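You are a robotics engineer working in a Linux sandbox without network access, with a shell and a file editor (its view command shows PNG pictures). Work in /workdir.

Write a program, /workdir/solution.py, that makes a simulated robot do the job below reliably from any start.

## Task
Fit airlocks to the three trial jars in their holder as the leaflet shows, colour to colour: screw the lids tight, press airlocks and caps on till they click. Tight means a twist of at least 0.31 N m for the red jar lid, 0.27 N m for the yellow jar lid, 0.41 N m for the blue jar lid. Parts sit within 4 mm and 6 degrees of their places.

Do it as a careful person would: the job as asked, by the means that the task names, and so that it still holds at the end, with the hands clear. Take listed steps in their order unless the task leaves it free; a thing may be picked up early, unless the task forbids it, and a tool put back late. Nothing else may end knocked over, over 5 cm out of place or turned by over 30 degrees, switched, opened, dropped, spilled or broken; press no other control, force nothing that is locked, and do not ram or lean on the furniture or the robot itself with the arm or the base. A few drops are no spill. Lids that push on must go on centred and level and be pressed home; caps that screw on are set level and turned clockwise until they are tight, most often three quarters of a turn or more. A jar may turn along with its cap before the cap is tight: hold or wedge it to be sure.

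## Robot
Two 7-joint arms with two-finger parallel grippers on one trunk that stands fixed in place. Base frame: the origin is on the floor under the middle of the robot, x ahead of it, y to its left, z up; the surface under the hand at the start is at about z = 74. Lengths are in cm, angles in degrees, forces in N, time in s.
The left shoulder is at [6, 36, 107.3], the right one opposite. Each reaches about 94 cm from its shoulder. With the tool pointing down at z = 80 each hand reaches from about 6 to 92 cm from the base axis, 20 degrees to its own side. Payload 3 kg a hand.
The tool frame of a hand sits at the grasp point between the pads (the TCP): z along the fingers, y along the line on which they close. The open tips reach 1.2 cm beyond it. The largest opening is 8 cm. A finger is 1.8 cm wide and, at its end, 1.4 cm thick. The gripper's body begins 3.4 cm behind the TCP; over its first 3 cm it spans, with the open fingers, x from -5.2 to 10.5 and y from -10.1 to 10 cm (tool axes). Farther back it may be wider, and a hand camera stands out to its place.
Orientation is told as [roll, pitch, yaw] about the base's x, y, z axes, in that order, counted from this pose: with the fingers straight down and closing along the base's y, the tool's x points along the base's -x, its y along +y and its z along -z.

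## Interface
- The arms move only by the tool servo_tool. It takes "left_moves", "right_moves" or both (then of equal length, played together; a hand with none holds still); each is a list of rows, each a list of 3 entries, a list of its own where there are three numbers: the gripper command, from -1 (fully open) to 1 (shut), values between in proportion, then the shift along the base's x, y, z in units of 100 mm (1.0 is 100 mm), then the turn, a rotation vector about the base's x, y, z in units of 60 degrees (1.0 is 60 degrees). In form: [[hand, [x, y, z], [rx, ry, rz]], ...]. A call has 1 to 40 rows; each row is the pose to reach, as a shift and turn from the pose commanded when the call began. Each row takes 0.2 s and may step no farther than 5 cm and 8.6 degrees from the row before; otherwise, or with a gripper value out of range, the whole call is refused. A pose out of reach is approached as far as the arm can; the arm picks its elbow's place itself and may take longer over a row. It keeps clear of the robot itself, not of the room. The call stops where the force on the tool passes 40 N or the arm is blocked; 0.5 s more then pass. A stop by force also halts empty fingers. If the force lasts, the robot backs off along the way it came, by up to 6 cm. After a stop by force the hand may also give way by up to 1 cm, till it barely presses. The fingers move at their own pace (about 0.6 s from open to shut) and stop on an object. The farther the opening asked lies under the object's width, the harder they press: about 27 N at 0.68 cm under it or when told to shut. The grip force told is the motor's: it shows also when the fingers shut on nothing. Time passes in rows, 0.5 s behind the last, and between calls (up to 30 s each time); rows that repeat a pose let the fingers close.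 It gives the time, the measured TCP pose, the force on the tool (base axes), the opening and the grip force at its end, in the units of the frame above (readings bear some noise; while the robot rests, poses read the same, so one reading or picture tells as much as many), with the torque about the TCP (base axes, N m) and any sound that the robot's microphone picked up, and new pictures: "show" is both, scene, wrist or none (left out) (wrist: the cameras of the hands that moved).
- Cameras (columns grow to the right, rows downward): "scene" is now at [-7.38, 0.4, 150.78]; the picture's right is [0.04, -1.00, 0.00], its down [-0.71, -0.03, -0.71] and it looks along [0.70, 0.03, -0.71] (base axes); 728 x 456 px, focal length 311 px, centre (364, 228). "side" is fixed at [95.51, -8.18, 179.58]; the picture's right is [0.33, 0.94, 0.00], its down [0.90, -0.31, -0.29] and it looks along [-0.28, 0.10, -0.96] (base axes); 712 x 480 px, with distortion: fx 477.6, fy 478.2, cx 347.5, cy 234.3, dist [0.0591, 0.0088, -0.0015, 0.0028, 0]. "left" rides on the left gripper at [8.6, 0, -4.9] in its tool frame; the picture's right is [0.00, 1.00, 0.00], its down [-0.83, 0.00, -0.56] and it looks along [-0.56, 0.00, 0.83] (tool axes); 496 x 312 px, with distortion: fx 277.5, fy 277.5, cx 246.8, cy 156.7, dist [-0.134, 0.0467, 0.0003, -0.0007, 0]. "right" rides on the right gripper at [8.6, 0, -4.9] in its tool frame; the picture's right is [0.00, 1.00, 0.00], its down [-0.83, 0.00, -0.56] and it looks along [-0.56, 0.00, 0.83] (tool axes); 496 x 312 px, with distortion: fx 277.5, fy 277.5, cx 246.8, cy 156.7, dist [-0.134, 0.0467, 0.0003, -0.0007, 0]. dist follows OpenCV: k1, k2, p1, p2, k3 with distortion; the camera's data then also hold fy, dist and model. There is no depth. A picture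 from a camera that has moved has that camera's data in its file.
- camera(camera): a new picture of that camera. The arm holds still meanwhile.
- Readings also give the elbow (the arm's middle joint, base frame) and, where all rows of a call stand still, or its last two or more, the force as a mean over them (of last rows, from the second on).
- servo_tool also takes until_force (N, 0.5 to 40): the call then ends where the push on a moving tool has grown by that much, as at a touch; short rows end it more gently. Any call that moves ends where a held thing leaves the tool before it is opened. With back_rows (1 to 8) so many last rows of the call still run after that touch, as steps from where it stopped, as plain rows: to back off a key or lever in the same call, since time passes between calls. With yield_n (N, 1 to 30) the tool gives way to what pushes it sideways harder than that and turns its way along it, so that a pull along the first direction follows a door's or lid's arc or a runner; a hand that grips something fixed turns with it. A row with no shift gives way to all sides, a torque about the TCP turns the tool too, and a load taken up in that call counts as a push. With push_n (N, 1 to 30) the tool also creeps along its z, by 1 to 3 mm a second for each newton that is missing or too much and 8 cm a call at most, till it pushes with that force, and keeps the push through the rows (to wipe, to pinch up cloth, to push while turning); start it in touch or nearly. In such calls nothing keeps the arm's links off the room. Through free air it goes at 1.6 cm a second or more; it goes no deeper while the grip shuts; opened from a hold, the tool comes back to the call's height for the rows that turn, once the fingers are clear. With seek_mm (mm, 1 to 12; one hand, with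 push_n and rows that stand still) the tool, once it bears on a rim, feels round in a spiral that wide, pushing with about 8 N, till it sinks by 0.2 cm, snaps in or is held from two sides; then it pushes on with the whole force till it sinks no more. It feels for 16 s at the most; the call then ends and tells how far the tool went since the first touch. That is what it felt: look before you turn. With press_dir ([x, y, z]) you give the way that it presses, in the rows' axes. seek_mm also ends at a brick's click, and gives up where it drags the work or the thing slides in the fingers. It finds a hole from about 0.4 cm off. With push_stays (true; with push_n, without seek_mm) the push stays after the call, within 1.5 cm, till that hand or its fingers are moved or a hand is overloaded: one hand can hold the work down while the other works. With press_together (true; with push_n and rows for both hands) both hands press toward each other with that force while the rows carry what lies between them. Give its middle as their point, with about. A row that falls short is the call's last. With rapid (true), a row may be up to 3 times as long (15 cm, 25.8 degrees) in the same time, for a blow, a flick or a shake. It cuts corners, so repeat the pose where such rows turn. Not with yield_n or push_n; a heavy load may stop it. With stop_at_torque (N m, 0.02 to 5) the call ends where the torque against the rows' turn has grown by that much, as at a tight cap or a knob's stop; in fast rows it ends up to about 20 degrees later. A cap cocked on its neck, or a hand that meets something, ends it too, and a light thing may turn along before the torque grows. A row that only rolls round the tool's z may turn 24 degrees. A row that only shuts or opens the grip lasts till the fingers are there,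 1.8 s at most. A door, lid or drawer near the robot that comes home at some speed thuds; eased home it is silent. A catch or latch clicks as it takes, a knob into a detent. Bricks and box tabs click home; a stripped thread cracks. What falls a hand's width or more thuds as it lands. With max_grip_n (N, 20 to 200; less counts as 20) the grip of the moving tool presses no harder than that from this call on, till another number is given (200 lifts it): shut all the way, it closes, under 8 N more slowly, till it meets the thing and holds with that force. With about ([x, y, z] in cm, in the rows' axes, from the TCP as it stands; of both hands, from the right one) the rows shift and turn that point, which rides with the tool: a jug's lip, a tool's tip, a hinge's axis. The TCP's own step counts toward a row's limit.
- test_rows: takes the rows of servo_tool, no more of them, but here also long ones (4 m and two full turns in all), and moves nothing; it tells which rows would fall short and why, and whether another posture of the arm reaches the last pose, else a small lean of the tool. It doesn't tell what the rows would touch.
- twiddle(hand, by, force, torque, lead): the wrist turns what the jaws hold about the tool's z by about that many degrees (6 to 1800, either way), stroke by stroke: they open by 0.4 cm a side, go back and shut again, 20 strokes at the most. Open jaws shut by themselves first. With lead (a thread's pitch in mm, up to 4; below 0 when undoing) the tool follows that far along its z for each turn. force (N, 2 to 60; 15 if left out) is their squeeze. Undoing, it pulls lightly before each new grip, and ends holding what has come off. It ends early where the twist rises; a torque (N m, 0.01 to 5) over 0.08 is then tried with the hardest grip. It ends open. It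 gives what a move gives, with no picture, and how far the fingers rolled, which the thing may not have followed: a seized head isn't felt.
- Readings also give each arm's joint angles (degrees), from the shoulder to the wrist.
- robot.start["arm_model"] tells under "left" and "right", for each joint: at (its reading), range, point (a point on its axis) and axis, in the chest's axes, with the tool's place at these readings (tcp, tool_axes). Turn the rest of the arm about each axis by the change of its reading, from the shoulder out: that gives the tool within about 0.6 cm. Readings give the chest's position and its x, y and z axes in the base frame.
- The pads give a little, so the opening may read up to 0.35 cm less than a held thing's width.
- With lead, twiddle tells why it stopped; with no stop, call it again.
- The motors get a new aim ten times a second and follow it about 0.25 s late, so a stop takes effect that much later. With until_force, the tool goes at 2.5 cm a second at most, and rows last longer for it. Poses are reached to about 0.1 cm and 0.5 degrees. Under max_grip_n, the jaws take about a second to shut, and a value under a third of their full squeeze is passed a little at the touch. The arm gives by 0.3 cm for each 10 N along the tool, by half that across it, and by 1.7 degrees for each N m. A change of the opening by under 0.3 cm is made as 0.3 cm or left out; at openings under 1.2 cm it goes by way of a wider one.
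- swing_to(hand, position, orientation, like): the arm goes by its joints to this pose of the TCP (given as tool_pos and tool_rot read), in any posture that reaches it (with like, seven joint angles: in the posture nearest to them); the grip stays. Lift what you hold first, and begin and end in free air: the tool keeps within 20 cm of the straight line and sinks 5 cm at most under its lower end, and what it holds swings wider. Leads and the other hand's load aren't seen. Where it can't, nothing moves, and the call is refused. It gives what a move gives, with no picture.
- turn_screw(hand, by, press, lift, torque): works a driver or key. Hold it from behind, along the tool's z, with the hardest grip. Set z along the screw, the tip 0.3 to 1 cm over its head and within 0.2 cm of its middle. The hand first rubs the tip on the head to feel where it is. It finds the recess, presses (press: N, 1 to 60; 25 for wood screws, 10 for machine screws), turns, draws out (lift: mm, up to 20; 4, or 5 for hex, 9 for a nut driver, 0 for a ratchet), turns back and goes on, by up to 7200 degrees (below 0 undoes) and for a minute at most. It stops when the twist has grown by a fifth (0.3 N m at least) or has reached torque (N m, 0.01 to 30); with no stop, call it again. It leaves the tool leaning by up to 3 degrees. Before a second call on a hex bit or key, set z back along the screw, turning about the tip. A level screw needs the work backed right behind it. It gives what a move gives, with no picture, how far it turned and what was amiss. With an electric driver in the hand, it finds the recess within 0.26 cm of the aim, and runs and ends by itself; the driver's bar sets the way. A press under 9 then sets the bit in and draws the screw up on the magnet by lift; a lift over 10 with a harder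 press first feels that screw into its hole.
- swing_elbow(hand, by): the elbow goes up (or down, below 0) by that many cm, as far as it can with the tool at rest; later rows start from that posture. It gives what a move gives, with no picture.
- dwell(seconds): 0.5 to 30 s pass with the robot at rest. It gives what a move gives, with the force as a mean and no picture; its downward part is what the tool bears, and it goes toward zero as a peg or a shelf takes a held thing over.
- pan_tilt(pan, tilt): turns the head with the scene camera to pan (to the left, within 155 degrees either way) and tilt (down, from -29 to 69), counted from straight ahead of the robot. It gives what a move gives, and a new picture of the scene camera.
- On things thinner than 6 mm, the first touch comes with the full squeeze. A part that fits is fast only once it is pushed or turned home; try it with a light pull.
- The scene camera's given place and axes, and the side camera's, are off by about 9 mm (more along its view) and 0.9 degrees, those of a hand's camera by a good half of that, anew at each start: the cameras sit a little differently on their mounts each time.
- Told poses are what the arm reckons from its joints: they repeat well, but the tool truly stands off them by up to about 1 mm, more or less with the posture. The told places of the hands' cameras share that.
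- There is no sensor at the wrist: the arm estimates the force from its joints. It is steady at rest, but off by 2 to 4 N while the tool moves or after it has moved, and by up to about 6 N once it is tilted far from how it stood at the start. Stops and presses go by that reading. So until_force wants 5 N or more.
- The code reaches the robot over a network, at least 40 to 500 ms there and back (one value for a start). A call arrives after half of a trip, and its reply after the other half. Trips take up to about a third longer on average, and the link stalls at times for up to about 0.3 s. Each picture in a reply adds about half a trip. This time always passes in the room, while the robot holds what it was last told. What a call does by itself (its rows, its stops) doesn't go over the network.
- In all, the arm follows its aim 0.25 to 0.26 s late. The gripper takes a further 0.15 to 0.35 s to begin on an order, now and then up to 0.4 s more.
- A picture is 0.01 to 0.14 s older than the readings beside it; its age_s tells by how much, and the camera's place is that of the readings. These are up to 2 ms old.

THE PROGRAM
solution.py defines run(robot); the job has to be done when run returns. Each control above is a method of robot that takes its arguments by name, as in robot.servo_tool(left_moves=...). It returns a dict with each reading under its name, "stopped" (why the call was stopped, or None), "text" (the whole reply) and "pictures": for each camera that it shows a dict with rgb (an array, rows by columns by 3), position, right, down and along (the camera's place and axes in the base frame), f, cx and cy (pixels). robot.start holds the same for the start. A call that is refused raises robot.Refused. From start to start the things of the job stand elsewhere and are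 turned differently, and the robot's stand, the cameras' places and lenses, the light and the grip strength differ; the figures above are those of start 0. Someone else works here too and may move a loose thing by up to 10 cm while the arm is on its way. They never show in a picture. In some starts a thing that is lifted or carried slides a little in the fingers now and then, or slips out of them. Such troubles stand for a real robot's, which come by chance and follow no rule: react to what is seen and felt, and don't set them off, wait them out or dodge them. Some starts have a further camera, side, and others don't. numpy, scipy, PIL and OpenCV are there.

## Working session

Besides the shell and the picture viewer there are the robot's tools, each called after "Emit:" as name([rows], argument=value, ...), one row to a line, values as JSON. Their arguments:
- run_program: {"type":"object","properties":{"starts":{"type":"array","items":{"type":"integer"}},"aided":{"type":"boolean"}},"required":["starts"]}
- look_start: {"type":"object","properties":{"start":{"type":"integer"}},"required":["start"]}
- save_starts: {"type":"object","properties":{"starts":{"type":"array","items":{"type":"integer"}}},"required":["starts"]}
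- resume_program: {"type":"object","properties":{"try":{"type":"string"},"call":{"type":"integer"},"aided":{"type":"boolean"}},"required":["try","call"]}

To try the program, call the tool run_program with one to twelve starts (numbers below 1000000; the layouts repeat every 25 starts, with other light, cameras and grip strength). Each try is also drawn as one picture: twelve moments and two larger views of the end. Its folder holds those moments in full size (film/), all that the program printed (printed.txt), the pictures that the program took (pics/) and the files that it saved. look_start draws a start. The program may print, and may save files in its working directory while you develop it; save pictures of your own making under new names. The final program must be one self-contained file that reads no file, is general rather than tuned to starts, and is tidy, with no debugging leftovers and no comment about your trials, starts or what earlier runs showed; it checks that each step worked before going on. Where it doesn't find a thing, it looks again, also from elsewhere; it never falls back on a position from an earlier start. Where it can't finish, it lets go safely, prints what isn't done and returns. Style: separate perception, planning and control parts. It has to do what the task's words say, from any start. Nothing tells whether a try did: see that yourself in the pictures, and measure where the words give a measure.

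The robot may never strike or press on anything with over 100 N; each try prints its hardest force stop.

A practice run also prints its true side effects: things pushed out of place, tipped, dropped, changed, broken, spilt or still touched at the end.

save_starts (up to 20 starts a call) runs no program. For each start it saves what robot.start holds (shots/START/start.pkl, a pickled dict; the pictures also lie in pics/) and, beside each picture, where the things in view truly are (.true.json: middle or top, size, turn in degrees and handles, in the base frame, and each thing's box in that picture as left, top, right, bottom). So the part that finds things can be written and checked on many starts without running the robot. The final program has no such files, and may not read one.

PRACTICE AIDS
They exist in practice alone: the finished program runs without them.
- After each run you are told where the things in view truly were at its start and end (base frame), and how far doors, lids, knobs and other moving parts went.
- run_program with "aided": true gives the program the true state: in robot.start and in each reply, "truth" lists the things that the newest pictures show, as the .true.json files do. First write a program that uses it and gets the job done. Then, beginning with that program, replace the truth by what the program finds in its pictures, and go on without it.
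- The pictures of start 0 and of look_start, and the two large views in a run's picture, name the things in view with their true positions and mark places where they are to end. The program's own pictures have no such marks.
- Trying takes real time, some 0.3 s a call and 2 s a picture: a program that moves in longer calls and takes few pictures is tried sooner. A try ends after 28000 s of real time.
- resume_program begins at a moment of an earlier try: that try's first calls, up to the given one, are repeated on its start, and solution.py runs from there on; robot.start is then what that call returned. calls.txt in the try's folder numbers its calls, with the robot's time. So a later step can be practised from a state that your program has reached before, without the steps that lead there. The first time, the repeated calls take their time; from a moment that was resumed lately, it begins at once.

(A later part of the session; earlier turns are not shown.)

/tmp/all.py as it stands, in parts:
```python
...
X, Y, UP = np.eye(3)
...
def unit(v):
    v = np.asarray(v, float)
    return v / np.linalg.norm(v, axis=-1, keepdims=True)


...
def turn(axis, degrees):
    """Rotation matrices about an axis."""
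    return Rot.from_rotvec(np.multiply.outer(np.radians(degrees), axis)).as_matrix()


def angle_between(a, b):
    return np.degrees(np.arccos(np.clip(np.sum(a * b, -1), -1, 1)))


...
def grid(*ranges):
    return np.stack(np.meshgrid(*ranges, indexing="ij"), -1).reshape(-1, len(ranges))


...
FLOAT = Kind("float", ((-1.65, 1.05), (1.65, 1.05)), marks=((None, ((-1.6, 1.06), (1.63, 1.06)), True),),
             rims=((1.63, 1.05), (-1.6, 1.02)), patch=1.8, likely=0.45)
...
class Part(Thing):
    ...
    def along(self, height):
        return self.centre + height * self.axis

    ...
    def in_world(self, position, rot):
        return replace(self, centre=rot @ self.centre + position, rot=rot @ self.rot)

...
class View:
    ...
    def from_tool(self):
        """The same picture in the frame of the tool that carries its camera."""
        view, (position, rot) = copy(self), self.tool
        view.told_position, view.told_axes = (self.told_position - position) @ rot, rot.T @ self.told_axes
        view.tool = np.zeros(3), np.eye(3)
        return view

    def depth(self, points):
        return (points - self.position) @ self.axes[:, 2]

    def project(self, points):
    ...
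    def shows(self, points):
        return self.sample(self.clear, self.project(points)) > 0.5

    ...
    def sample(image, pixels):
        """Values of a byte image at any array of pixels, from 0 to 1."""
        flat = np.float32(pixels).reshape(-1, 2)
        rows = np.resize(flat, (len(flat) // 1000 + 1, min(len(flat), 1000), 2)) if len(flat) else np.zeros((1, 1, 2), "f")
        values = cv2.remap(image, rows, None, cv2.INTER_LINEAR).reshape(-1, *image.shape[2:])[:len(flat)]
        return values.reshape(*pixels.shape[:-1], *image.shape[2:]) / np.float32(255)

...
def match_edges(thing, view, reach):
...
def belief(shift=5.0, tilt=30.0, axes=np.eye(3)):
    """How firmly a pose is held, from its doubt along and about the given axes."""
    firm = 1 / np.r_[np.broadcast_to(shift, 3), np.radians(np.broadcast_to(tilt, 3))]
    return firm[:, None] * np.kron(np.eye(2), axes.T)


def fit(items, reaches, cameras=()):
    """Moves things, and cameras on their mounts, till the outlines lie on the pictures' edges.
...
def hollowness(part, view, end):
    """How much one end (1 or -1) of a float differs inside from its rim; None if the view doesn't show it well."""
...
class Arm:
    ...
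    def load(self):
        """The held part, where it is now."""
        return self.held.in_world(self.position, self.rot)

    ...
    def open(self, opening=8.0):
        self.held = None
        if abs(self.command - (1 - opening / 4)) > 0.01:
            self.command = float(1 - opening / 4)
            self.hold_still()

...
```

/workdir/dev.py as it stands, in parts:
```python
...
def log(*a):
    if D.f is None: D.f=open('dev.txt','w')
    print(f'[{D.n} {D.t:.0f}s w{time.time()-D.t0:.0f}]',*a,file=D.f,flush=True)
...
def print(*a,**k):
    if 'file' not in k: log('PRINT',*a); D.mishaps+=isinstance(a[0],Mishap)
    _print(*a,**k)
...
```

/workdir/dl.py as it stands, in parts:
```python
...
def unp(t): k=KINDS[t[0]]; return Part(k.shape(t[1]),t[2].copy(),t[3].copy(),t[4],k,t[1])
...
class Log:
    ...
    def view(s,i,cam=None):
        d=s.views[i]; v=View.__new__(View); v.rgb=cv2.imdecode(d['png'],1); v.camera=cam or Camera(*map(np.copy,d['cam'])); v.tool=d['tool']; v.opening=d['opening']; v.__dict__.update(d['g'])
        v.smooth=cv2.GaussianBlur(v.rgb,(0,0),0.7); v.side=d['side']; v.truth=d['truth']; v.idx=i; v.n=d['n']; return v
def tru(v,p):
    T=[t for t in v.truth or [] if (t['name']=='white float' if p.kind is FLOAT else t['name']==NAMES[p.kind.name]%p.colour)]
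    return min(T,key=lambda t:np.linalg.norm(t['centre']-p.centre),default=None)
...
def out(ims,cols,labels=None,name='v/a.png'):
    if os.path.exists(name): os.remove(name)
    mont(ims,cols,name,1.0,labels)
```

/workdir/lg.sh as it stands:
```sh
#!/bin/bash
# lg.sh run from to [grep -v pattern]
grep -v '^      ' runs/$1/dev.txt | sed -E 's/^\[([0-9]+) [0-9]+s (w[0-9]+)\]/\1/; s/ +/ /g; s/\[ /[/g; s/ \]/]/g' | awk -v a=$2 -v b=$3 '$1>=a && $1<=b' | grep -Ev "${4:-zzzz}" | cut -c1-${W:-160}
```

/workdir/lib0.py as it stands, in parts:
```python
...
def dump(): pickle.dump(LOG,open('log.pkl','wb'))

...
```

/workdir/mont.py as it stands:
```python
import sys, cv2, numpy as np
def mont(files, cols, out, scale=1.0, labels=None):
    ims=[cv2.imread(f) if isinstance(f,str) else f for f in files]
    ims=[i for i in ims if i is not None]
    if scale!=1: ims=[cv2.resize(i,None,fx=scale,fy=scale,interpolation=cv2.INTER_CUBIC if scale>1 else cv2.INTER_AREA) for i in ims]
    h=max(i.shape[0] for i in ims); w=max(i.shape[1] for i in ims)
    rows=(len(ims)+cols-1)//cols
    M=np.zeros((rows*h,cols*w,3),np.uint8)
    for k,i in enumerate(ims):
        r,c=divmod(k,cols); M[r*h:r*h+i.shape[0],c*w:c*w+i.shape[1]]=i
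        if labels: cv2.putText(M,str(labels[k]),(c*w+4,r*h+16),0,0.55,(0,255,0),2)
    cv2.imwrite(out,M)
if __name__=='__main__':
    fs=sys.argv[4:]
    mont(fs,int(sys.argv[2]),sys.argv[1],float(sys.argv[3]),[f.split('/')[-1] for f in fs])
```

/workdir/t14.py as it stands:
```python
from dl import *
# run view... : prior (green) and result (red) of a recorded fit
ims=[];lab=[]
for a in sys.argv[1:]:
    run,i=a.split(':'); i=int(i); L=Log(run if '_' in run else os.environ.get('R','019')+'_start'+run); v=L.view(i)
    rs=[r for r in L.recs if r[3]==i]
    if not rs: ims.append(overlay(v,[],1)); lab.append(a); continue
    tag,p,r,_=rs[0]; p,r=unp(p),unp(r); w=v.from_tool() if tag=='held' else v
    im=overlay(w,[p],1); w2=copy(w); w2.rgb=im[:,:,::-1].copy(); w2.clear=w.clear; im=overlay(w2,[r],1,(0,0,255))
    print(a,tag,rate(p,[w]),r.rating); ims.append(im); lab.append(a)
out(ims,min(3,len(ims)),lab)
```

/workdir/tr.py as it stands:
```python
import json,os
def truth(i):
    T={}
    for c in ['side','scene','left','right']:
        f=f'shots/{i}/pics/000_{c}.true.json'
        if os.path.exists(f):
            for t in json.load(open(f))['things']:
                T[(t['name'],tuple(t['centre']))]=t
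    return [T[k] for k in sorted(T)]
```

```bash
cd /workdir && n=$(grep -m1 "PRINT the red lid doesn" runs/019_start107/dev.txt | sed -E 's/^\[([0-9]+).*/\1/'); W=175 ./lg.sh 019_start107 $((n-62)) $((n+6)) 'way|review|fitted' | awk 'NR<12 || NR>17'; echo; grep -h "PLAN.*float\|hollow\|rest.*float" runs/019_start110/dev.txt | sed -E 's/^\[([0-9]+) [0-9]+s (w[0-9]+)\]/\1/; s/ +/ /g' | cut -c1-150 | awk 'NR<6 || (NR>14 && NR<30)'
```

```text
120 feel 10 short 0.09 [62.26 38.59 76.35] F [-0.4 -0.7 0.9] None
121 shut 5.40/5.50 F37.6
126 held v31 red lid r0.74 at [59.48 14.28 91.8] t40.3 ERR[-0.12 -1.12 1.4] t1 moved [1.12 0.02 -1.49] 40.3 w5.4
126 base v31 red/1 r0.66 [59.67 15.54] moved [0.07 0.1] ERR[-0.03 0.14]
133 held v32 red lid r0.79 at [59.69 15.48 90.67] t0.5 ERR[-0.11 -0.02 1.97] t41 moved [0.04 0.02 -0.07] 0.8 w5.4
135 feel 7 short 2.77 [59.83 15.6 87.42] F [-0.9 -2.2 1.1] red lid r0.79 at [59.94 15.51 89.06] t0.5 ERR[-0.36 0.21 1.66] t21
138 feel 7 short 2.57 [59.79 15.6 87.23] F [1.5 -1. 4.8] red lid r0.79 at [59.92 15.5 88.87] t0.3 ERR[-0.38 0.2 1.67] t20
141 feel 7 short 2.57 [59.67 15.63 87.21] F [0.5 -1.1 3.8] red lid r0.79 at [59.76 15.53 88.85] t0.9 ERR[-0.44 0.23 1.65] t19
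142 stopped servo_tool stopped in row 1 (left hand): the force on the tool passed its limit at 40 N (the readings are from after the stop); the commanded pose is now the measu
144 feel 7 short 2.54 [59.77 15.73 87.2] F [0.9 -0.7 2.6] red lid r0.79 at [59.88 15.64 88.84] t0.4 ERR[-0.42 0.24 1.54] t3
147 feel 7 short 2.53 [59.63 15.67 87.18] F [-1.9 1.1 7.2] red lid r0.79 at [59.72 15.57 88.82] t1.0 ERR[-0.38 0.17 1.62] t2
165 feel 7 short 3.35 [59.72 15.67 89.51] F [-0.7 -1. 1.] red lid r0.81 at [60.12 15.4 89.65] t1.2 ERR[-0.08 0. -0.05] t3
167 stopped servo_tool stopped in row 2 (left hand): the force on the tool passed its limit at 48 N (the readings are from after the stop); the commanded pose is now the measu
168 feel 7 short 3.09 [59.55 15.64 89.16] F [0.6 -1.6 0.5] red lid r0.81 at [59.94 15.37 89.31] t1.7 ERR[-0.06 -0.03 -0.19] t7
170 stopped servo_tool stopped in row 2 (left hand): the force on the tool passed its limit at 46 N (the readings are from after the stop); the commanded pose is now the measu
171 feel 7 short 3.02 [59.63 15.79 89.15] F [0.3 0. -0.3] red lid r0.81 at [60.02 15.52 89.3] t1.8 ERR[-0.08 0.02 -0.2] t9
173 stopped servo_tool stopped in row 2 (left hand): the force on the tool passed its limit at 40 N (the readings are from after the stop); the commanded pose is now the measu
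174 feel 7 short 2.65 [59.21 15.58 88.81] F [1.1 -1.6 0.7] red lid r0.81 at [59.61 15.31 88.95] t1.2 ERR[-0.09 0.01 -0.45] t12
177 stopped servo_tool stopped in row 3 (left hand): the force on the tool passed its limit at 42 N (the readings are from after the stop); the commanded pose is now the measu
177 feel 7 short 2.64 [59.13 15.83 88.78] F [-0.3 0.7 5.1] red lid r0.81 at [59.52 15.56 88.92] t1.4 ERR[-0.08 -0.04 -0.38] t14
180 stopped servo_tool stopped in row 2 (left hand): the force on the tool passed its limit at 47 N (the readings are from after the stop); the commanded pose is now the measu
180 feel 7 short 2.72 [59.66 15.58 88.88] F [-1.5 1.6 6.3] red lid r0.81 at [60.06 15.31 89.02] t0.8 ERR[-0.04 0.01 -0.38] t12
182 PRINT the red lid doesn't go into its seat
184 held v35 red lid r0.82 at [59.74 15.58 92.74] t10.5 ERR[-0.06 -0.02 -0.06] t12 moved [0.29 0.01 -0.28] 9.7 w5.4
186 stopped servo_tool stopped in row 2 (left hand): the force on the tool passed its limit at 40 N (the readings are from after the stop); the commanded pose is now the measu
187 feel 6 short 11.20 [62.16 38.62 85.2] F [1.7 0.9 0.5] red lid r0.82 at [61.45 38.53 85.23] t37.1 ERR[0.05 0.13 -0.07] t38

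43 rest v18 white float r0.71 at [ 80.28 -18.51 75.05] t89.5 ERR[-0.02 -0.01 -0.05] t90 moved [0.01 0.04 0. ] 1
43 hollow v18 end-1 0.17 std 0.10 d14
43 hollow v18 end1 0.18 std 0.09 d14
47 rest v19 white float r0.34 at [ 54.84 -38.39 75.05] t90.0 ERR[ -9.66 -19.39 -1.55] t0 moved [-1.34 0.13 0. ] 6
105 rest v44 white float r0.47 at [79.34 4.95 75.05] t90.1 ERR[ 0.64 -0.05 0.05] t90 moved [ 0.59 -0.12 0. ] 0
460 rest v95 white float r0.89 at [ 80.33 -18.52 75.04] t90.3 ERR[ 0.03 -0.02 -0.06] t90 moved [ 0.05 -0.01 -0.01] 0
460 hollow v95 end-1 0.29 std 0.21 d13
460 PLAN 3.3s white float -> blue right cost 1.62 open 3.7 w2.1 off [0.4 0. 1.7] slant 90 lean 0
465 rest v96 white float r0.60 at [ 80.26 -18.5 75.04] t89.2 ERR[-0.04 0. -0.06] t90 moved [-0.06 0.02 0.01] 0
465 hollow v96 end-1 0.11 std 0.08 d12
465 PLAN 0.4s white float -> blue right cost 3.36 open 2.8 w2.1 off [0.7 0. 1.2] slant 90 lean 8
470 rest v97 white float r0.88 at [ 80.33 -18.52 75.03] t90.4 ERR[ 0.03 -0.02 -0.07] t90 moved [ 0.07 -0.02 -0.01] 0
470 hollow v97 end-1 0.28 std 0.23 d13
470 PLAN 3.1s white float -> blue right cost 1.62 open 3.7 w2.1 off [0.4 0. 1.7] slant 90 lean 0
475 rest v98 white float r0.60 at [ 80.28 -18.54 75.04] t89.4 ERR[-0.02 -0.04 -0.06] t90 moved [-0.06 -0.01 0. ] 0
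475 hollow v98 end-1 0.10 std 0.07 d12
475 PLAN 0.4s white float -> blue right cost 3.30 open 2.8 w2.1 off [0.7 0. 1.2] slant 90 lean 8
480 rest v99 white float r0.90 at [ 80.34 -18.54 75.03] t90.2 ERR[ 0.04 -0.04 -0.07] t90 moved [ 0.07 0. -0.01] 0
480 hollow v99 end-1 0.26 std 0.22 d13
480 PLAN 3.1s white float -> blue right cost 1.62 open 3.7 w2.1 off [0.4 0. 1.7] slant 90 lean 0
```

View /workdir/runs/019_start104/film.png

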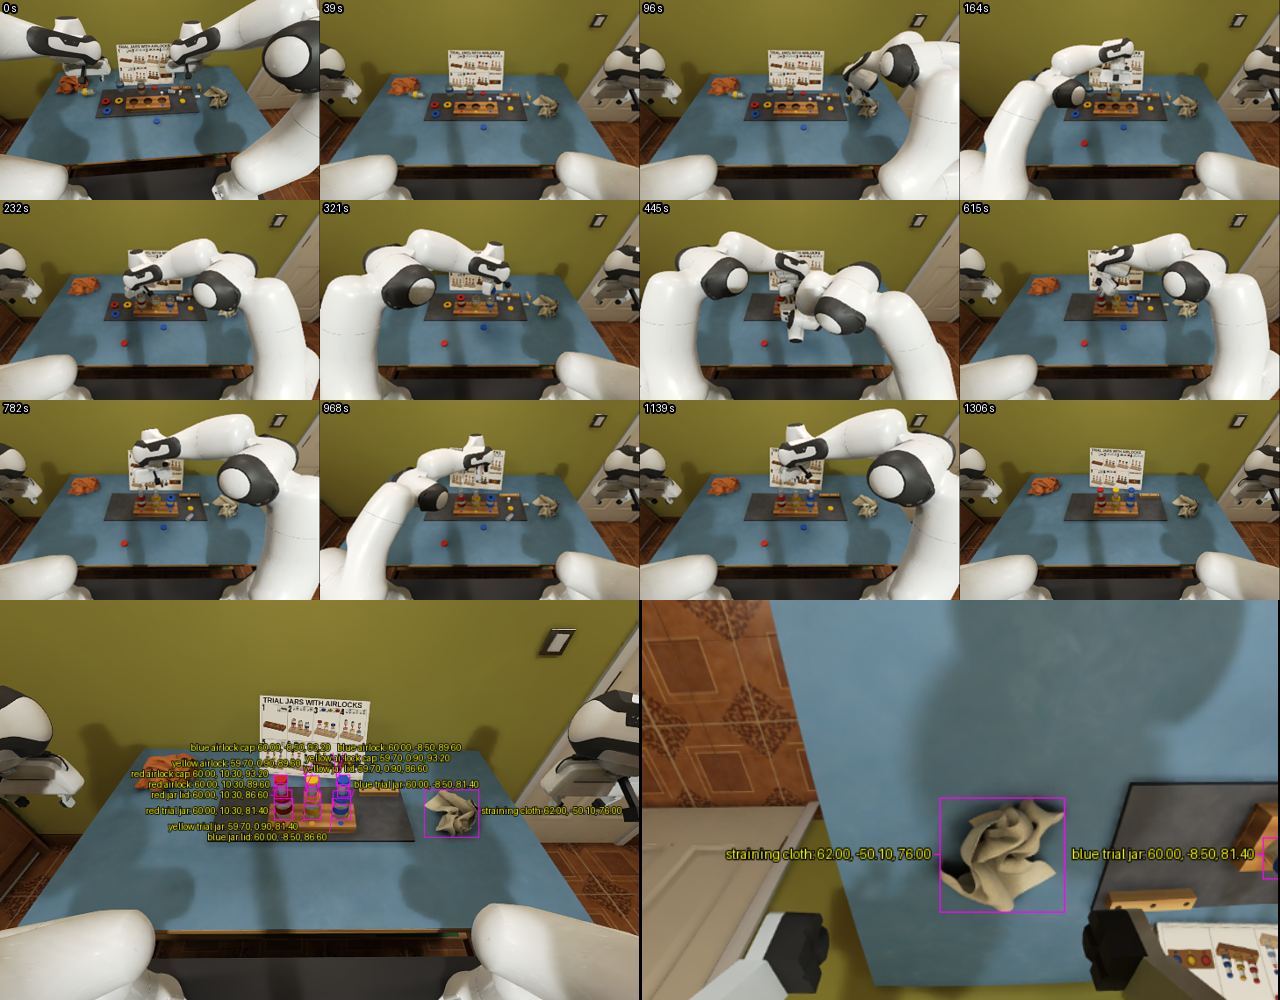

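```bash
cd /workdir && cat > t16.py <<'E'
from dl import *
# all float end views
ims=[];lab=[];data=[]
for d in sorted(glob.glob('runs/01[89]_*')):
    L=Log(d[5:]); last=[]
    for tag,a,b,i in L.recs:
        if b[0]=='float' and tag in('rest','held') and b[4]>.45:
            v=L.view(i); p=unp(b)
            if tag=='held': p=p.in_world(*v.tool)
            for end in(1,-1):
                h=hollowness(p,v,end)
                if h is None or any(np.linalg.norm(v.position-x)<1.2 for x in last): continue
                last.append(v.position)
                c=p.along(end*FLOAT.half); q=v.project(c); s=int(1.7*v.focal[0]/v.depth(c))
                ims.append(cv2.resize(cv2.getRectSubPix(v.rgb[:,:,::-1].copy(),(2*s,2*s),tuple(map(float,q))),(96,96),interpolation=cv2.INTER_CUBIC)); lab.append(f'{len(data)} {h:.2f}')
                data.append((d[5:],i,(p.kind.name,p.colour,p.centre,p.rot,p.rating),end))
pickle.dump(data,open('/tmp/ends.pkl','wb')); out(ims,12,lab)
E
OMP_NUM_THREADS=1 python3 t16.py; cp v/a.png v/b.png; python3 t14.py 107:30 107:31 110:44
```

```text
107:30 rest 0.9139994283837389 0.9152490980682735
107:31 held 0.5877754404242849 0.7377222932789435
110:44 rest 0.35473770021504974 0.4713280498045523
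```

View /workdir/v/b.png

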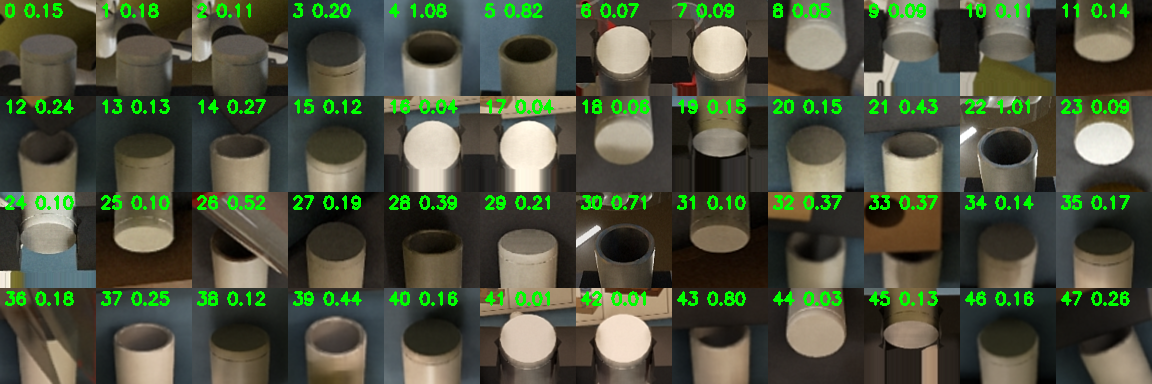

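View /workdir/v/a.png

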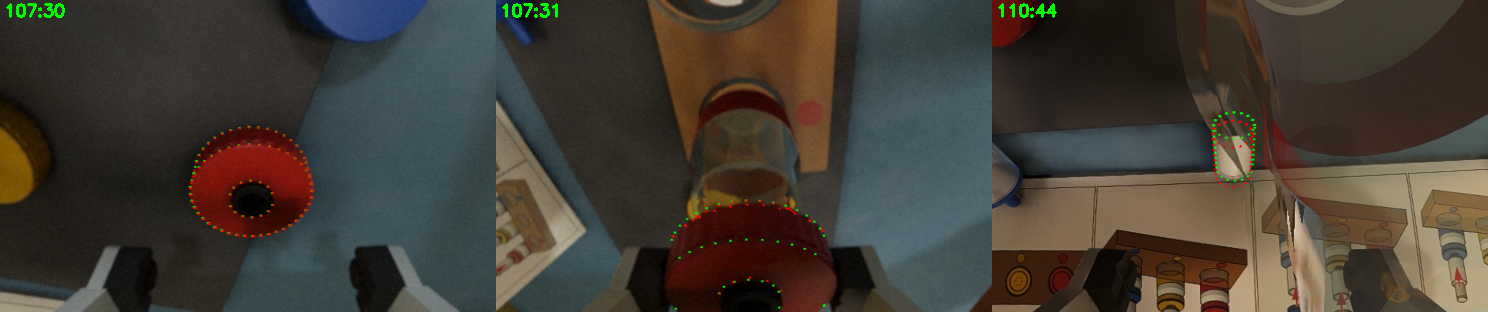

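```bash
cd /workdir && cat > t17.py <<'E'
from dl import *
data=pickle.load(open('/tmp/ends.pkl','rb')); OPEN={4,5,12,14,21,22,26,28,30,32,33,36,37,39,43,47}; Ls={}
for k,(run,i,p,end) in enumerate(data):
    if run not in Ls: Ls={run:Log(run)}
    v=Ls[run].view(i); p=unp(p); c=p.along(end*1.63); s=unit(v.position-c); n=end*p.axis
    near=unit(s-n*(s@n)); side=np.cross(n,near)
    t=np.arange(-1,1.01,.25); P=c+t[:,None,None]*near+np.linspace(-.3,.3,5)[:,None]*side
    g=np.log(v.sample(v.smooth,v.project(P)).mean((1,2))+.02)
    D=grid(*[np.linspace(-.6,.6,9)]*2); D=D[np.hypot(*D.T)<.62]; P=c+D@[near,side]; ok=v.shows(P); h=np.log(v.sample(v.smooth,v.project(P[ok])).mean(1)+.02)
    A=np.c_[D[ok],np.ones(ok.sum())]; co=np.linalg.lstsq(A,h,rcond=None)[0]
    if k in OPEN or h.std()>.035: print(k,'O' if k in OPEN else 'c',f'cos{s@n:.2f} std{h.std():.2f} slope{co[0]:.2f} {co[1]:.2f}',np.round(g-g[4],1))
E
OMP_NUM_THREADS=1 python3 t17.py | sed -E 's/ +/ /g'
```

```text
3 c cos0.63 std0.08 slope0.22 0.04 [-0.5 -0.3 -0.2 -0.1 0. 0.1 0.1 0.1 0.6]
4 O cos0.64 std0.50 slope-1.52 0.20 [ 0.9 0.8 0.7 0.5 0. -0.5 -0.8 0.1 1.8]
5 O cos0.44 std0.20 slope-0.57 0.05 [ 1.2 0.5 0.3 0.2 0. -0.2 -0.3 -0.4 0.7]
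6 c cos0.78 std0.04 slope-0.01 0.03 [-0.1 0. 0. 0. 0. -0. 0. 0. -0.2]
7 c cos0.79 std0.04 slope-0.01 0.04 [-0.1 0. 0. 0. 0. -0. 0. 0. -0.2]
9 c cos0.50 std0.05 slope-0.02 0.04 [ 0. 0.1 0. 0. 0. -0. 0. 0. 0.3]
10 c cos0.47 std0.06 slope-0.04 0.05 [0. 0.1 0.1 0. 0. 0. 0. 0. 0.3]
12 O cos0.67 std0.17 slope-0.08 -0.43 [-0.3 -0.3 -0.1 0. 0. -0. -0.2 -0.5 0.6]
13 c cos0.42 std0.07 slope0.21 -0.01 [-0.5 -0.2 -0.2 -0.1 0. 0. 0.1 0.1 0.4]
14 O cos0.44 std0.12 slope-0.13 -0.34 [-0.4 0.2 0. 0. 0. -0. -0.1 -0.1 0.8]
15 c cos0.65 std0.07 slope0.20 -0.01 [-0.5 -0.3 -0.1 -0. 0. 0. 0.1 0.1 0.6]
18 c cos0.75 std0.15 slope0.42 -0.08 [-0.6 -0.4 -0.4 -0.2 0. 0. 0.1 0.1 -0.1]
19 c cos0.47 std0.06 slope0.02 -0.02 [-0.2 0. -0. 0. 0. -0. 0. 0. -0.1]
20 c cos0.70 std0.10 slope0.15 0.28 [-0.6 -0.2 -0.1 -0.1 0. 0. 0.1 0.1 0.5]
21 O cos0.48 std0.13 slope-0.30 0.25 [-0.5 0. 0.1 0.1 0. -0.1 -0.2 -0.3 0.8]
22 O cos0.68 std0.26 slope-0.74 0.00 [ 1. 1. 0.3 0.1 0. -0.3 -0.5 -0.6 1.4]
24 c cos0.51 std0.06 slope0.03 0.01 [-0. 0. 0. 0. 0. 0. 0. 0.1 0.2]
26 O cos0.69 std0.96 slope-1.87 1.77 [ 0.4 0.4 0.3 0.3 0. -0.3 -1.1 -1.9 0.3]
27 c cos0.68 std0.04 slope0.08 -0.02 [-1. -0.1 -0.1 -0.1 0. -0. 0. 0. 0.6]
28 O cos0.45 std0.26 slope-0.66 -0.39 [-0.4 0.9 0.3 0.1 0. -0.1 -0.3 -0.6 0.8]
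29 c cos0.45 std0.05 slope0.14 -0.03 [-0.7 -0.2 -0.1 -0. 0. 0. 0.1 0.1 0.3]
30 O cos0.67 std0.34 slope-0.94 -0.07 [ 0.9 1.3 0.5 0.3 0. -0.1 -0.4 -0.5 0.9]
32 O cos0.69 std0.39 slope-0.29 0.43 [ 0.2 0. -0.1 -0. 0. -0.1 -0.2 -0.3 0.7]
33 O cos0.70 std0.29 slope-0.50 -0.06 [ 0.1 0.1 0. 0. 0. -0. -0.3 -2.2 -0.6]
34 c cos0.68 std0.07 slope0.20 0.00 [-0.3 -0.3 -0.1 -0.1 0. 0. 0.1 0.1 0.4]
35 c cos0.47 std0.08 slope0.25 -0.01 [-0.8 -0.3 -0.2 -0.1 0. 0. 0.1 0.1 0.5]
36 O cos0.67 std0.33 slope0.69 0.27 [0. 0. 0.1 0.1 0. 0.6 0.7 0.7 0.7]
37 O cos0.50 std0.20 slope-0.47 -0.40 [ 0.1 0.5 0.2 0.1 0. -0.1 -0.2 -0.3 0.7]
38 c cos0.48 std0.07 slope0.20 0.02 [-0.4 -0.3 -0.1 -0. 0. 0. 0.1 0.1 0.6]
39 O cos0.67 std0.19 slope-0.48 -0.31 [ 0.5 0.4 0.3 0.2 0. -0.1 -0.2 0. 0.8]
40 c cos0.64 std0.07 slope0.19 -0.04 [-0.5 -0.3 -0.2 -0. 0. 0. 0. 0.1 0.9]
43 O cos0.63 std0.30 slope0.17 -0.47 [ 0. -0.1 0.1 0.1 0. -0.1 0.4 1.6 1.6]
45 c cos0.46 std0.07 slope0.05 0.16 [-0.2 -0. 0. 0. 0. 0.1 0.1 0. -0.1]
46 c cos0.67 std0.09 slope0.26 -0.02 [-0.7 -0.4 -0.2 -0.1 0. 0. 0. 0.1 0.6]
47 O cos0.43 std0.27 slope0.02 -0.64 [-0.1 -0.1 -0.2 -0.2 0. -0. -0.2 -0.4 0.8]
```

```bash
cd /workdir && cat > t18.py <<'E'
from dl import *
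# in-hand hypotheses on first looks
def stats(p,v):
    e=match_edges(p,v,.25)
    if e is None: return 0,0
    return np.mean(e.weight*np.exp(-.5*(e.offset/(.07+.6*e.pixel))**2)),len(e.offset)
res=[]
for d in sorted(glob.glob('runs/01[89]_*')):
    L=Log(d[5:]); prev=None
    for tag,a,b,i in L.recs:
        if tag=='held' and prev=='rest':
            v=L.view(i); held=unp(a); t=tru(v,held.in_world(*v.tool)); w=v.from_tool()
            if t:
                down=unit(-v.tool[1][2]*[1,0,1]+1e-6); C=[]
                T=[(0,held,belief((.12,.03,.1),(.7,1.5,.7)))]+[(1,replace(held,centre=held.centre+s*down),belief((.4,.04,.4),(.7,1.5,.7))) for s in(0,.7,1.4,2.2,3)]
                T+=[(2,replace(held,centre=turn(Y,s)@held.centre,rot=turn(Y,s)@held.rot),belief((.4,.04,.4),(.7,8,.7))) for s in(0,-12,12,-28,28)]
                for h,p,f in T:
                    p=replace(p); fit([(p,[w],f)],(.8,.5,.35,.25)); q=p.in_world(*v.tool)
                    C.append((h,*stats(p,w),np.linalg.norm(q.centre-t['centre']),abs(angle_between(q.axis,UP)-t['tilt']),np.linalg.norm(p.centre-held.centre),angle_between(p.axis,held.axis)))
                q=held.in_world(*v.tool)
                res.append((d[5:],i,held.kind.name,np.linalg.norm(q.centre-t['centre']),abs(angle_between(q.axis,UP)-t['tilt']),np.array(C)))
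        prev=tag
pickle.dump(res,open('/tmp/held.pkl','wb'))
E
OMP_NUM_THREADS=1 python3 t18.py; python3 - <<'E'
import pickle,numpy as np
np.set_printoptions(suppress=True,linewidth=200,precision=2)
res=pickle.load(open('/tmp/held.pkl','rb')); print(len(res))
for kind in('jar','lid','airlock','float','cap'):
    R=[r for r in res if r[2]==kind]
    print(kind,len(R),'prior err',np.percentile([r[3] for r in R],[50,90]),'tight err',np.percentile([r[5][0,3] for r in R],[50,90]),'tilt',np.percentile([r[5][0,4] for r in R],[50,90]),'share',np.percentile([r[5][0,1] for r in R],[0,10,50]))
for r in res:
    C=r[5]; b1=C[1:6][C[1:6,1].argmax()]; b2=C[6:][C[6:,1].argmax()]
    if max(b1[1],b2[1])>C[0,1]+.05: print(r[0][4:],r[1],r[2],C[0,1:5],b1[1:6],b2[1:])
E
```

```text
135
jar 39 prior err [0.13 0.22] tight err [0.18 0.34] tilt [0.6  2.33] share [0.28 0.75 0.86]
lid 23 prior err [0.09 0.2 ] tight err [0.11 0.17] tilt [0.3  0.67] share [0.72 0.73 0.86]
airlock 35 prior err [0.14 0.23] tight err [0.15 0.19] tilt [2.28 4.7 ] share [0.49 0.64 0.7 ]
float 16 prior err [0.13 0.19] tight err [0.12 0.19] tilt [0.61 2.18] share [0.31 0.53 0.83]
cap 22 prior err [0.13 0.2 ] tight err [0.08 0.15] tilt [0.77 1.45] share [0.76 0.8  0.9 ]
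start4 19 cap [ 0.87 44.    0.07  1.23] [ 0.86 45.    0.1   1.38  0.18] [ 0.92 43.    0.22  1.47  0.14  3.94]
start4 40 cap [ 0.84 43.    0.14  0.17] [ 0.85 43.    0.28  0.54  0.24] [ 0.92 41.    0.07  1.92  0.11  3.3 ]
start4 61 cap [ 0.89 42.    0.07  0.69] [ 0.92 43.    0.04  0.55  0.11] [ 0.95 42.    0.19  2.29  0.12  2.5 ]
start4 140 airlock [ 0.69 50.    0.08  3.48] [ 0.74 47.    0.21  4.42  0.22] [ 0.77 45.    0.08  4.11  0.12  1.48]
start4 203 airlock [ 0.67 50.    0.15  3.06] [ 0.72 45.    0.08  3.78  0.14] [ 0.73 44.    0.17  3.56  0.15  1.12]
start4 311 float [ 0.86 16.    0.22  0.15] [ 0.86 18.    0.26  0.12  0.37] [ 0.97 14.    0.53  5.34  0.36  6.22]
start4 401 float [ 0.9  29.    0.12  2.38] [ 0.92 29.    0.14  2.37  0.08] [ 0.96 29.    0.08  7.64  0.11 10.64]
start102 20 cap [ 0.78 32.    0.14  0.69] [ 0.78 31.    0.14  1.16  0.05] [ 0.9  30.    0.11  1.25  0.24  2.13]
start102 23 cap [ 0.85 32.    0.08  0.34] [ 0.85 31.    0.08  0.33  0.07] [ 0.92 29.    0.12  1.25  0.19  1.97]
start102 40 lid [ 0.82 30.    0.12  0.24] [ 0.87 31.    0.16  0.35  0.11] [ 0.9  31.    0.16  1.69  0.11  1.75]
start103 24 cap [ 0.76 24.    0.22  0.37] [ 0.76 25.    0.25  0.15  0.05] [ 0.98 26.    0.1  27.83  0.15 28.41]
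start103 32 jar [ 0.86 30.    0.24  0.19] [ 0.86 30.    0.26  0.6   0.16] [ 0.91 30.    0.35  3.71  0.32  3.89]
start103 34 jar [ 0.81 28.    0.33  2.57] [ 0.77 32.    0.43  1.19  0.47] [ 0.95 28.    0.46  7.32  0.4   7.29]
start103 59 jar [ 0.85 29.    0.3   1.15] [ 0.84 32.    0.5   1.54  0.43] [ 0.96 26.    0.58  9.86  0.58  9.94]
start103 82 jar [ 0.87 30.    0.32  1.78] [ 0.85 32.    0.45  1.84  0.47] [ 0.95 30.    0.46  5.58  0.46  5.79]
start103 107 jar [ 0.88 29.    0.34  2.06] [ 0.84 32.    0.48  1.72  0.41] [ 0.97 25.    0.59 10.47  0.59 10.46]
start103 132 jar [ 0.78 26.    0.19  0.2 ] [ 0.85 31.    0.48  1.58  0.47] [ 0.97 26.    0.5   7.25  0.43  7.41]
start103 166 airlock [ 0.74 55.    0.16  0.71] [ 0.79 56.    0.25  0.6   0.31] [ 0.79 54.    0.24  1.59  0.31  1.14]
start104 20 cap [ 0.9  42.    0.15  0.8 ] [ 0.93 42.    0.12  0.34  0.13] [ 0.96 41.    0.15  2.06  0.3   3.15]
start104 28 jar [ 0.29 92.    3.16  0.87] [  0.85 133.     0.14   0.51   3.05] [ 0.43 81.    3.85  0.79  0.74  1.53]
start104 54 airlock [ 0.71 51.    0.19  3.2 ] [ 0.78 43.    0.12  3.88  0.18] [ 0.78 43.    0.14  3.66  0.12  0.14]
start104 106 airlock [ 0.66 55.    0.22  1.72] [ 0.65 55.    0.29  1.41  0.14] [ 0.71 57.    0.09  5.88  0.07  6.14]
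start105 71 airlock [ 0.49 37.    0.07  0.7 ] [ 0.52 35.    0.1   0.35  0.06] [ 0.55 34.    0.45 22.8   0.46 23.07]
start105 84 float [ 0.6  31.    0.12  1.97] [ 0.6  31.    0.14  2.11  0.09] [ 0.65  6.    1.1  30.46  1.06 30.54]
start105 88 float [ 0.31 22.    0.06  0.38] [ 0.52 48.    3.26  0.45  3.34] [ 0.53 38.    0.29  1.24  0.29  1.4 ]
start105 91 float [ 0.46 29.    0.08  0.67] [ 0.56 31.    0.67  0.65  0.57] [ 0.48 19.    0.25 10.11  0.17 11.18]
start107 31 lid [ 0.72 37.    0.11  0.8 ] [ 0.76 39.    0.15  0.44  0.12] [ 0.77 38.    0.15  0.4   0.12  0.64]
start107 130 jar [ 0.28 35.    0.25  2.27] [ 0.3  26.    0.55  0.88  0.6 ] [ 0.99 18.    1.7   4.58  1.54  5.35]
start107 204 airlock [ 0.53 30.    0.07  0.06] [ 0.55 32.    0.19  0.22  0.16] [ 0.78 51.    0.44 22.41  0.53 22.27]
start108 20 cap [ 0.8  44.    0.11  0.3 ] [ 0.82 43.    0.1   0.56  0.1 ] [ 0.89 41.    0.18  1.11  0.28  2.13]
start108 22 jar [ 0.79 21.    0.19  0.95] [ 0.81 28.    0.5   1.38  0.52] [ 0.84 19.    1.13 19.33  1.08 19.49]
start108 104 airlock [ 0.78 63.    0.17  2.29] [ 0.8  63.    0.24  2.04  0.19] [ 0.83 64.    0.17  3.91  0.16  3.86]
start110 46 cap [ 0.87 32.    0.14  1.26] [ 0.94 31.    0.09  0.51  0.28] [ 0.96 31.    0.1   0.13  0.3   1.33]
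start110 65 lid [ 0.73 34.    0.17  0.13] [ 0.73 34.    0.2   0.06  0.05] [ 0.78 36.    1.56 44.84  1.69 44.84]
start110 70 lid [ 0.76 40.    0.17  0.23] [ 0.78 40.    0.26  0.78  0.18] [ 0.81 37.    0.18  5.22  0.12  6.24]
start110 80 airlock [ 0.67 50.    0.15  2.35] [ 0.69 49.    0.44  1.38  0.41] [ 0.74 51.    0.12  5.28  0.08  5.14]
start110 120 float [ 0.85 18.    0.22  0.25] [ 0.83 19.    0.36  0.65  0.23] [ 0.98 14.    0.39  5.81  0.48  6.69]
start112 53 jar [ 0.74 37.    0.35  3.16] [ 0.79 45.    0.6   1.08  0.7 ] [ 0.86 32.    0.45  5.32  0.52  5.55]
start112 102 jar [ 0.69 29.    0.14  0.86] [ 0.78 44.    0.65  1.11  0.65] [ 0.93 25.    0.58 10.09  0.55 10.32]
start112 197 jar [ 0.75 38.    0.41  2.83] [ 0.78 47.    0.63  1.01  0.69] [ 0.9  28.    0.59  8.82  0.52  8.82]
start112 246 jar [ 0.81 39.    0.37  3.42] [ 0.79 47.    0.62  1.17  0.71] [ 0.93 27.    0.54  9.9   0.56  9.81]
```

```bash
cd /workdir && cat > taps.py <<'E'
import re,glob,sys,collections
for d in sorted(glob.glob(f'runs/{sys.argv[1]}_*')):
    row=[]
    for l in open(d+'/dev.txt'):
        m=re.search(r'PLAN ([\d.]+)s (\w+) (\w+) -> (\w+) (\w+) cost ([\d.]+).*slant (\d+)',l)
        if m: row.append([m[3][0].upper() if m[4]!='None' else m[3][0],m[7],0,''])
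        if row and 'feel 7 short' in l: row[-1][2]+=1
        if row and 'shut' in l and not row[-1][3]: row[-1][3]='.'
        if row and 'PRINT' in l and 'stack:' not in l: row[-1][3]+='!'
        if row and 'feel 8 short' in l: row[-1][3]+='P'
    print(d[-3:],' '.join(f"{k}{s if s!='0' else ''}{'x%d'%n if n>1 else ''}{f.replace('.','') if '.' in f else '?'+f}" for k,s,n,f in row))
E
python3 taps.py 019; grep -h "feel 22" runs/019_*/dev.txt | grep cap | sed -E 's/ +/ /g' | cut -c1-170 | head -4; grep -h -B1 "heard snap" runs/019_*/dev.txt | grep "feel 7" | sed -E 's/ +/ /g' | awk '{print $7}' | tr '\n' ' '; grep -h "fixtures\|calibrate" runs/019_start105/dev.txt | cut -c1-200; export OMP_NUM_THREADS=1; python3 -m cProfile -s tottime mock.py -1 2 2>&1 | head -22 | cut -c1-150
```

```text
102 c c? c J J J15 L L L a90 A70x7 a110?! a113 A70? A70x2 a110 A70x7 F90? F90? F90? F90? F90? F90? F90? F90? F90? F90? F90? F90? F90? F90? F90? F90? F90? F90? F90? F90? F90? F90? F90? F90? F90? F90 F C C?! C
103 c?! c20 J J j100 J75x13! J75x13! J75x13! J75x13! J75x13! L L a90 A70? A70!!
104 c J45 J J L L L A70x13 A30 a70 A70?! A70! A60 F90 F F20 C C C
105 J J J L L L?! L A50 a80 A50? A70x4 a90 A50 F90? F90? F90 F50 F20 C C C
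107 c J J J Lx13! J75? J45?! J75? J75! J45?! j80? J45? j80? J45? j80? J45? j80? J45? j80? J45? j80? J45? L L a110 a110!
108 c J75x13! J45 J J L L L a80 A70? A70 a90 A70 a90 A50! A50?! A50?! A50?!!
110 c J45x6 J?! J J L L L A50x2 A30 a90 A70? A70x4 F90? F90? F90? F90? F90? F90? F90? F90? F90? F90? F90? F90? F90? F90? F90? F90? F90? F90? F90? F90? F90? F90? F90? F90? F90? F90? F90 F90? F C C
112 J J j120 J75x13! J75x13! J75! J75x13! J75x13!!
[591 1156s w2083] feel 22 short 1.45 [64.65 1.28 94.03] F [ 1.2 -0.9 1.8] yellow cap r0.80 at [64.77 1.26 93.3 ] t0.4 ERR[-0.03 0.06 -0. ] t1
[625 1220s w2187] feel 22 short 1.47 [64.87 10.7 94.11] F [-0.1 -1.6 5.1] red cap r0.85 at [64.97 10.68 93.26] t0.1 ERR[-0.03 0.08 -0.04] t1
[597 1222s w2270] feel 22 short 1.34 [59.74 1.03 93.77] F [ 0.3 0.3 -0.8] yellow cap r0.90 at [59.76 1.05 93.06] t0.7 ERR[ 0.06 0.05 -0.14] t0
[616 1255s w2321] feel 22 short 1.09 [60.11 10.44 93.64] F [-1.2 -1.3 16.6] red cap r0.91 at [60.15 10.47 92.91] t0.9 ERR[ 0.05 0.07 -0.29] t0
0.88 0.63 0.57 0.55 0.49 0.62 0.54 0.88 0.42 0.54 0.51 0.51 0.54 0.53 0.53 0.53 0.55 0.51 0.48 0.64 0.52 0.52 0.49 0.52 [40 76s w120] calibrate 18 views r0.92 [59.02 -3.88 76.8 ] [59.0, -4.0, 76.8]
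[40 76s w126] fixtures None
[79 156s w230] calibrate 18 views r0.91 [59.03 -3.89 76.8 ] [59.0, -4.0, 76.8]
[79 156s w233] fixtures [(0.62, array([ 4.96,  0.03, -2.3 ])), (0.73, array([ 13.96, -25.05,  -0.6 ])), (0.72, array([30.22,  1.98, 10.25]))]
2 -1 80s plan 64s calls 329 STAGE airlock(18,-9) 1.9 | STAGE cap(11,-10) 0.1 | STAGE airlock(10,-25) 2.2 L | STAGE airlock(17,-26) 2.6 L
         9551973 function calls (9537175 primitive calls) in 80.824 seconds

   Ordered by: internal time

   ncalls  tottime  percall  cumtime  percall filename:lineno(function)
   405212   26.299    0.000   26.299    0.000 {method 'reduce' of 'numpy.ufunc' objects}
    19820    8.168    0.000   10.354    0.001 all.py:916(forward)
     5101    6.797    0.001   29.224    0.006 all.py:1026(distance)
     1511    5.382    0.004   22.734    0.015 all.py:948(track)
    23943    4.619    0.000    4.619    0.000 all.py:173(local)
     5101    3.642    0.001    6.103    0.001 all.py:1018(leaflet_distance)
     9391    3.275    0.000    3.290    0.000 all.py:996(placed)
     6058    3.096    0.001   17.593    0.003 all.py:1001(box_distance)
    16058    1.805    0.000    2.078    0.000 _linalg.py:557(inv)
    26669    1.475    0.000    4.827    0.000 _linalg.py:2623(norm)
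    24132    0.850    0.000    2.301    0.000 numeric.py:1556(cross)
     2184    0.846    0.000    0.868    0.000 all.py:991(finger_points)
    18080    0.816    0.000    1.513    0.000 numeric.py:2373(isclose)
    45986    0.793    0.000    0.871    0.000 shape_base.py:380(stack)
     5115    0.755    0.000   18.215    0.004 all.py:1015(height)
     2027    0.741    0.000   48.716    0.024 all.py:1040(hand_room)
```

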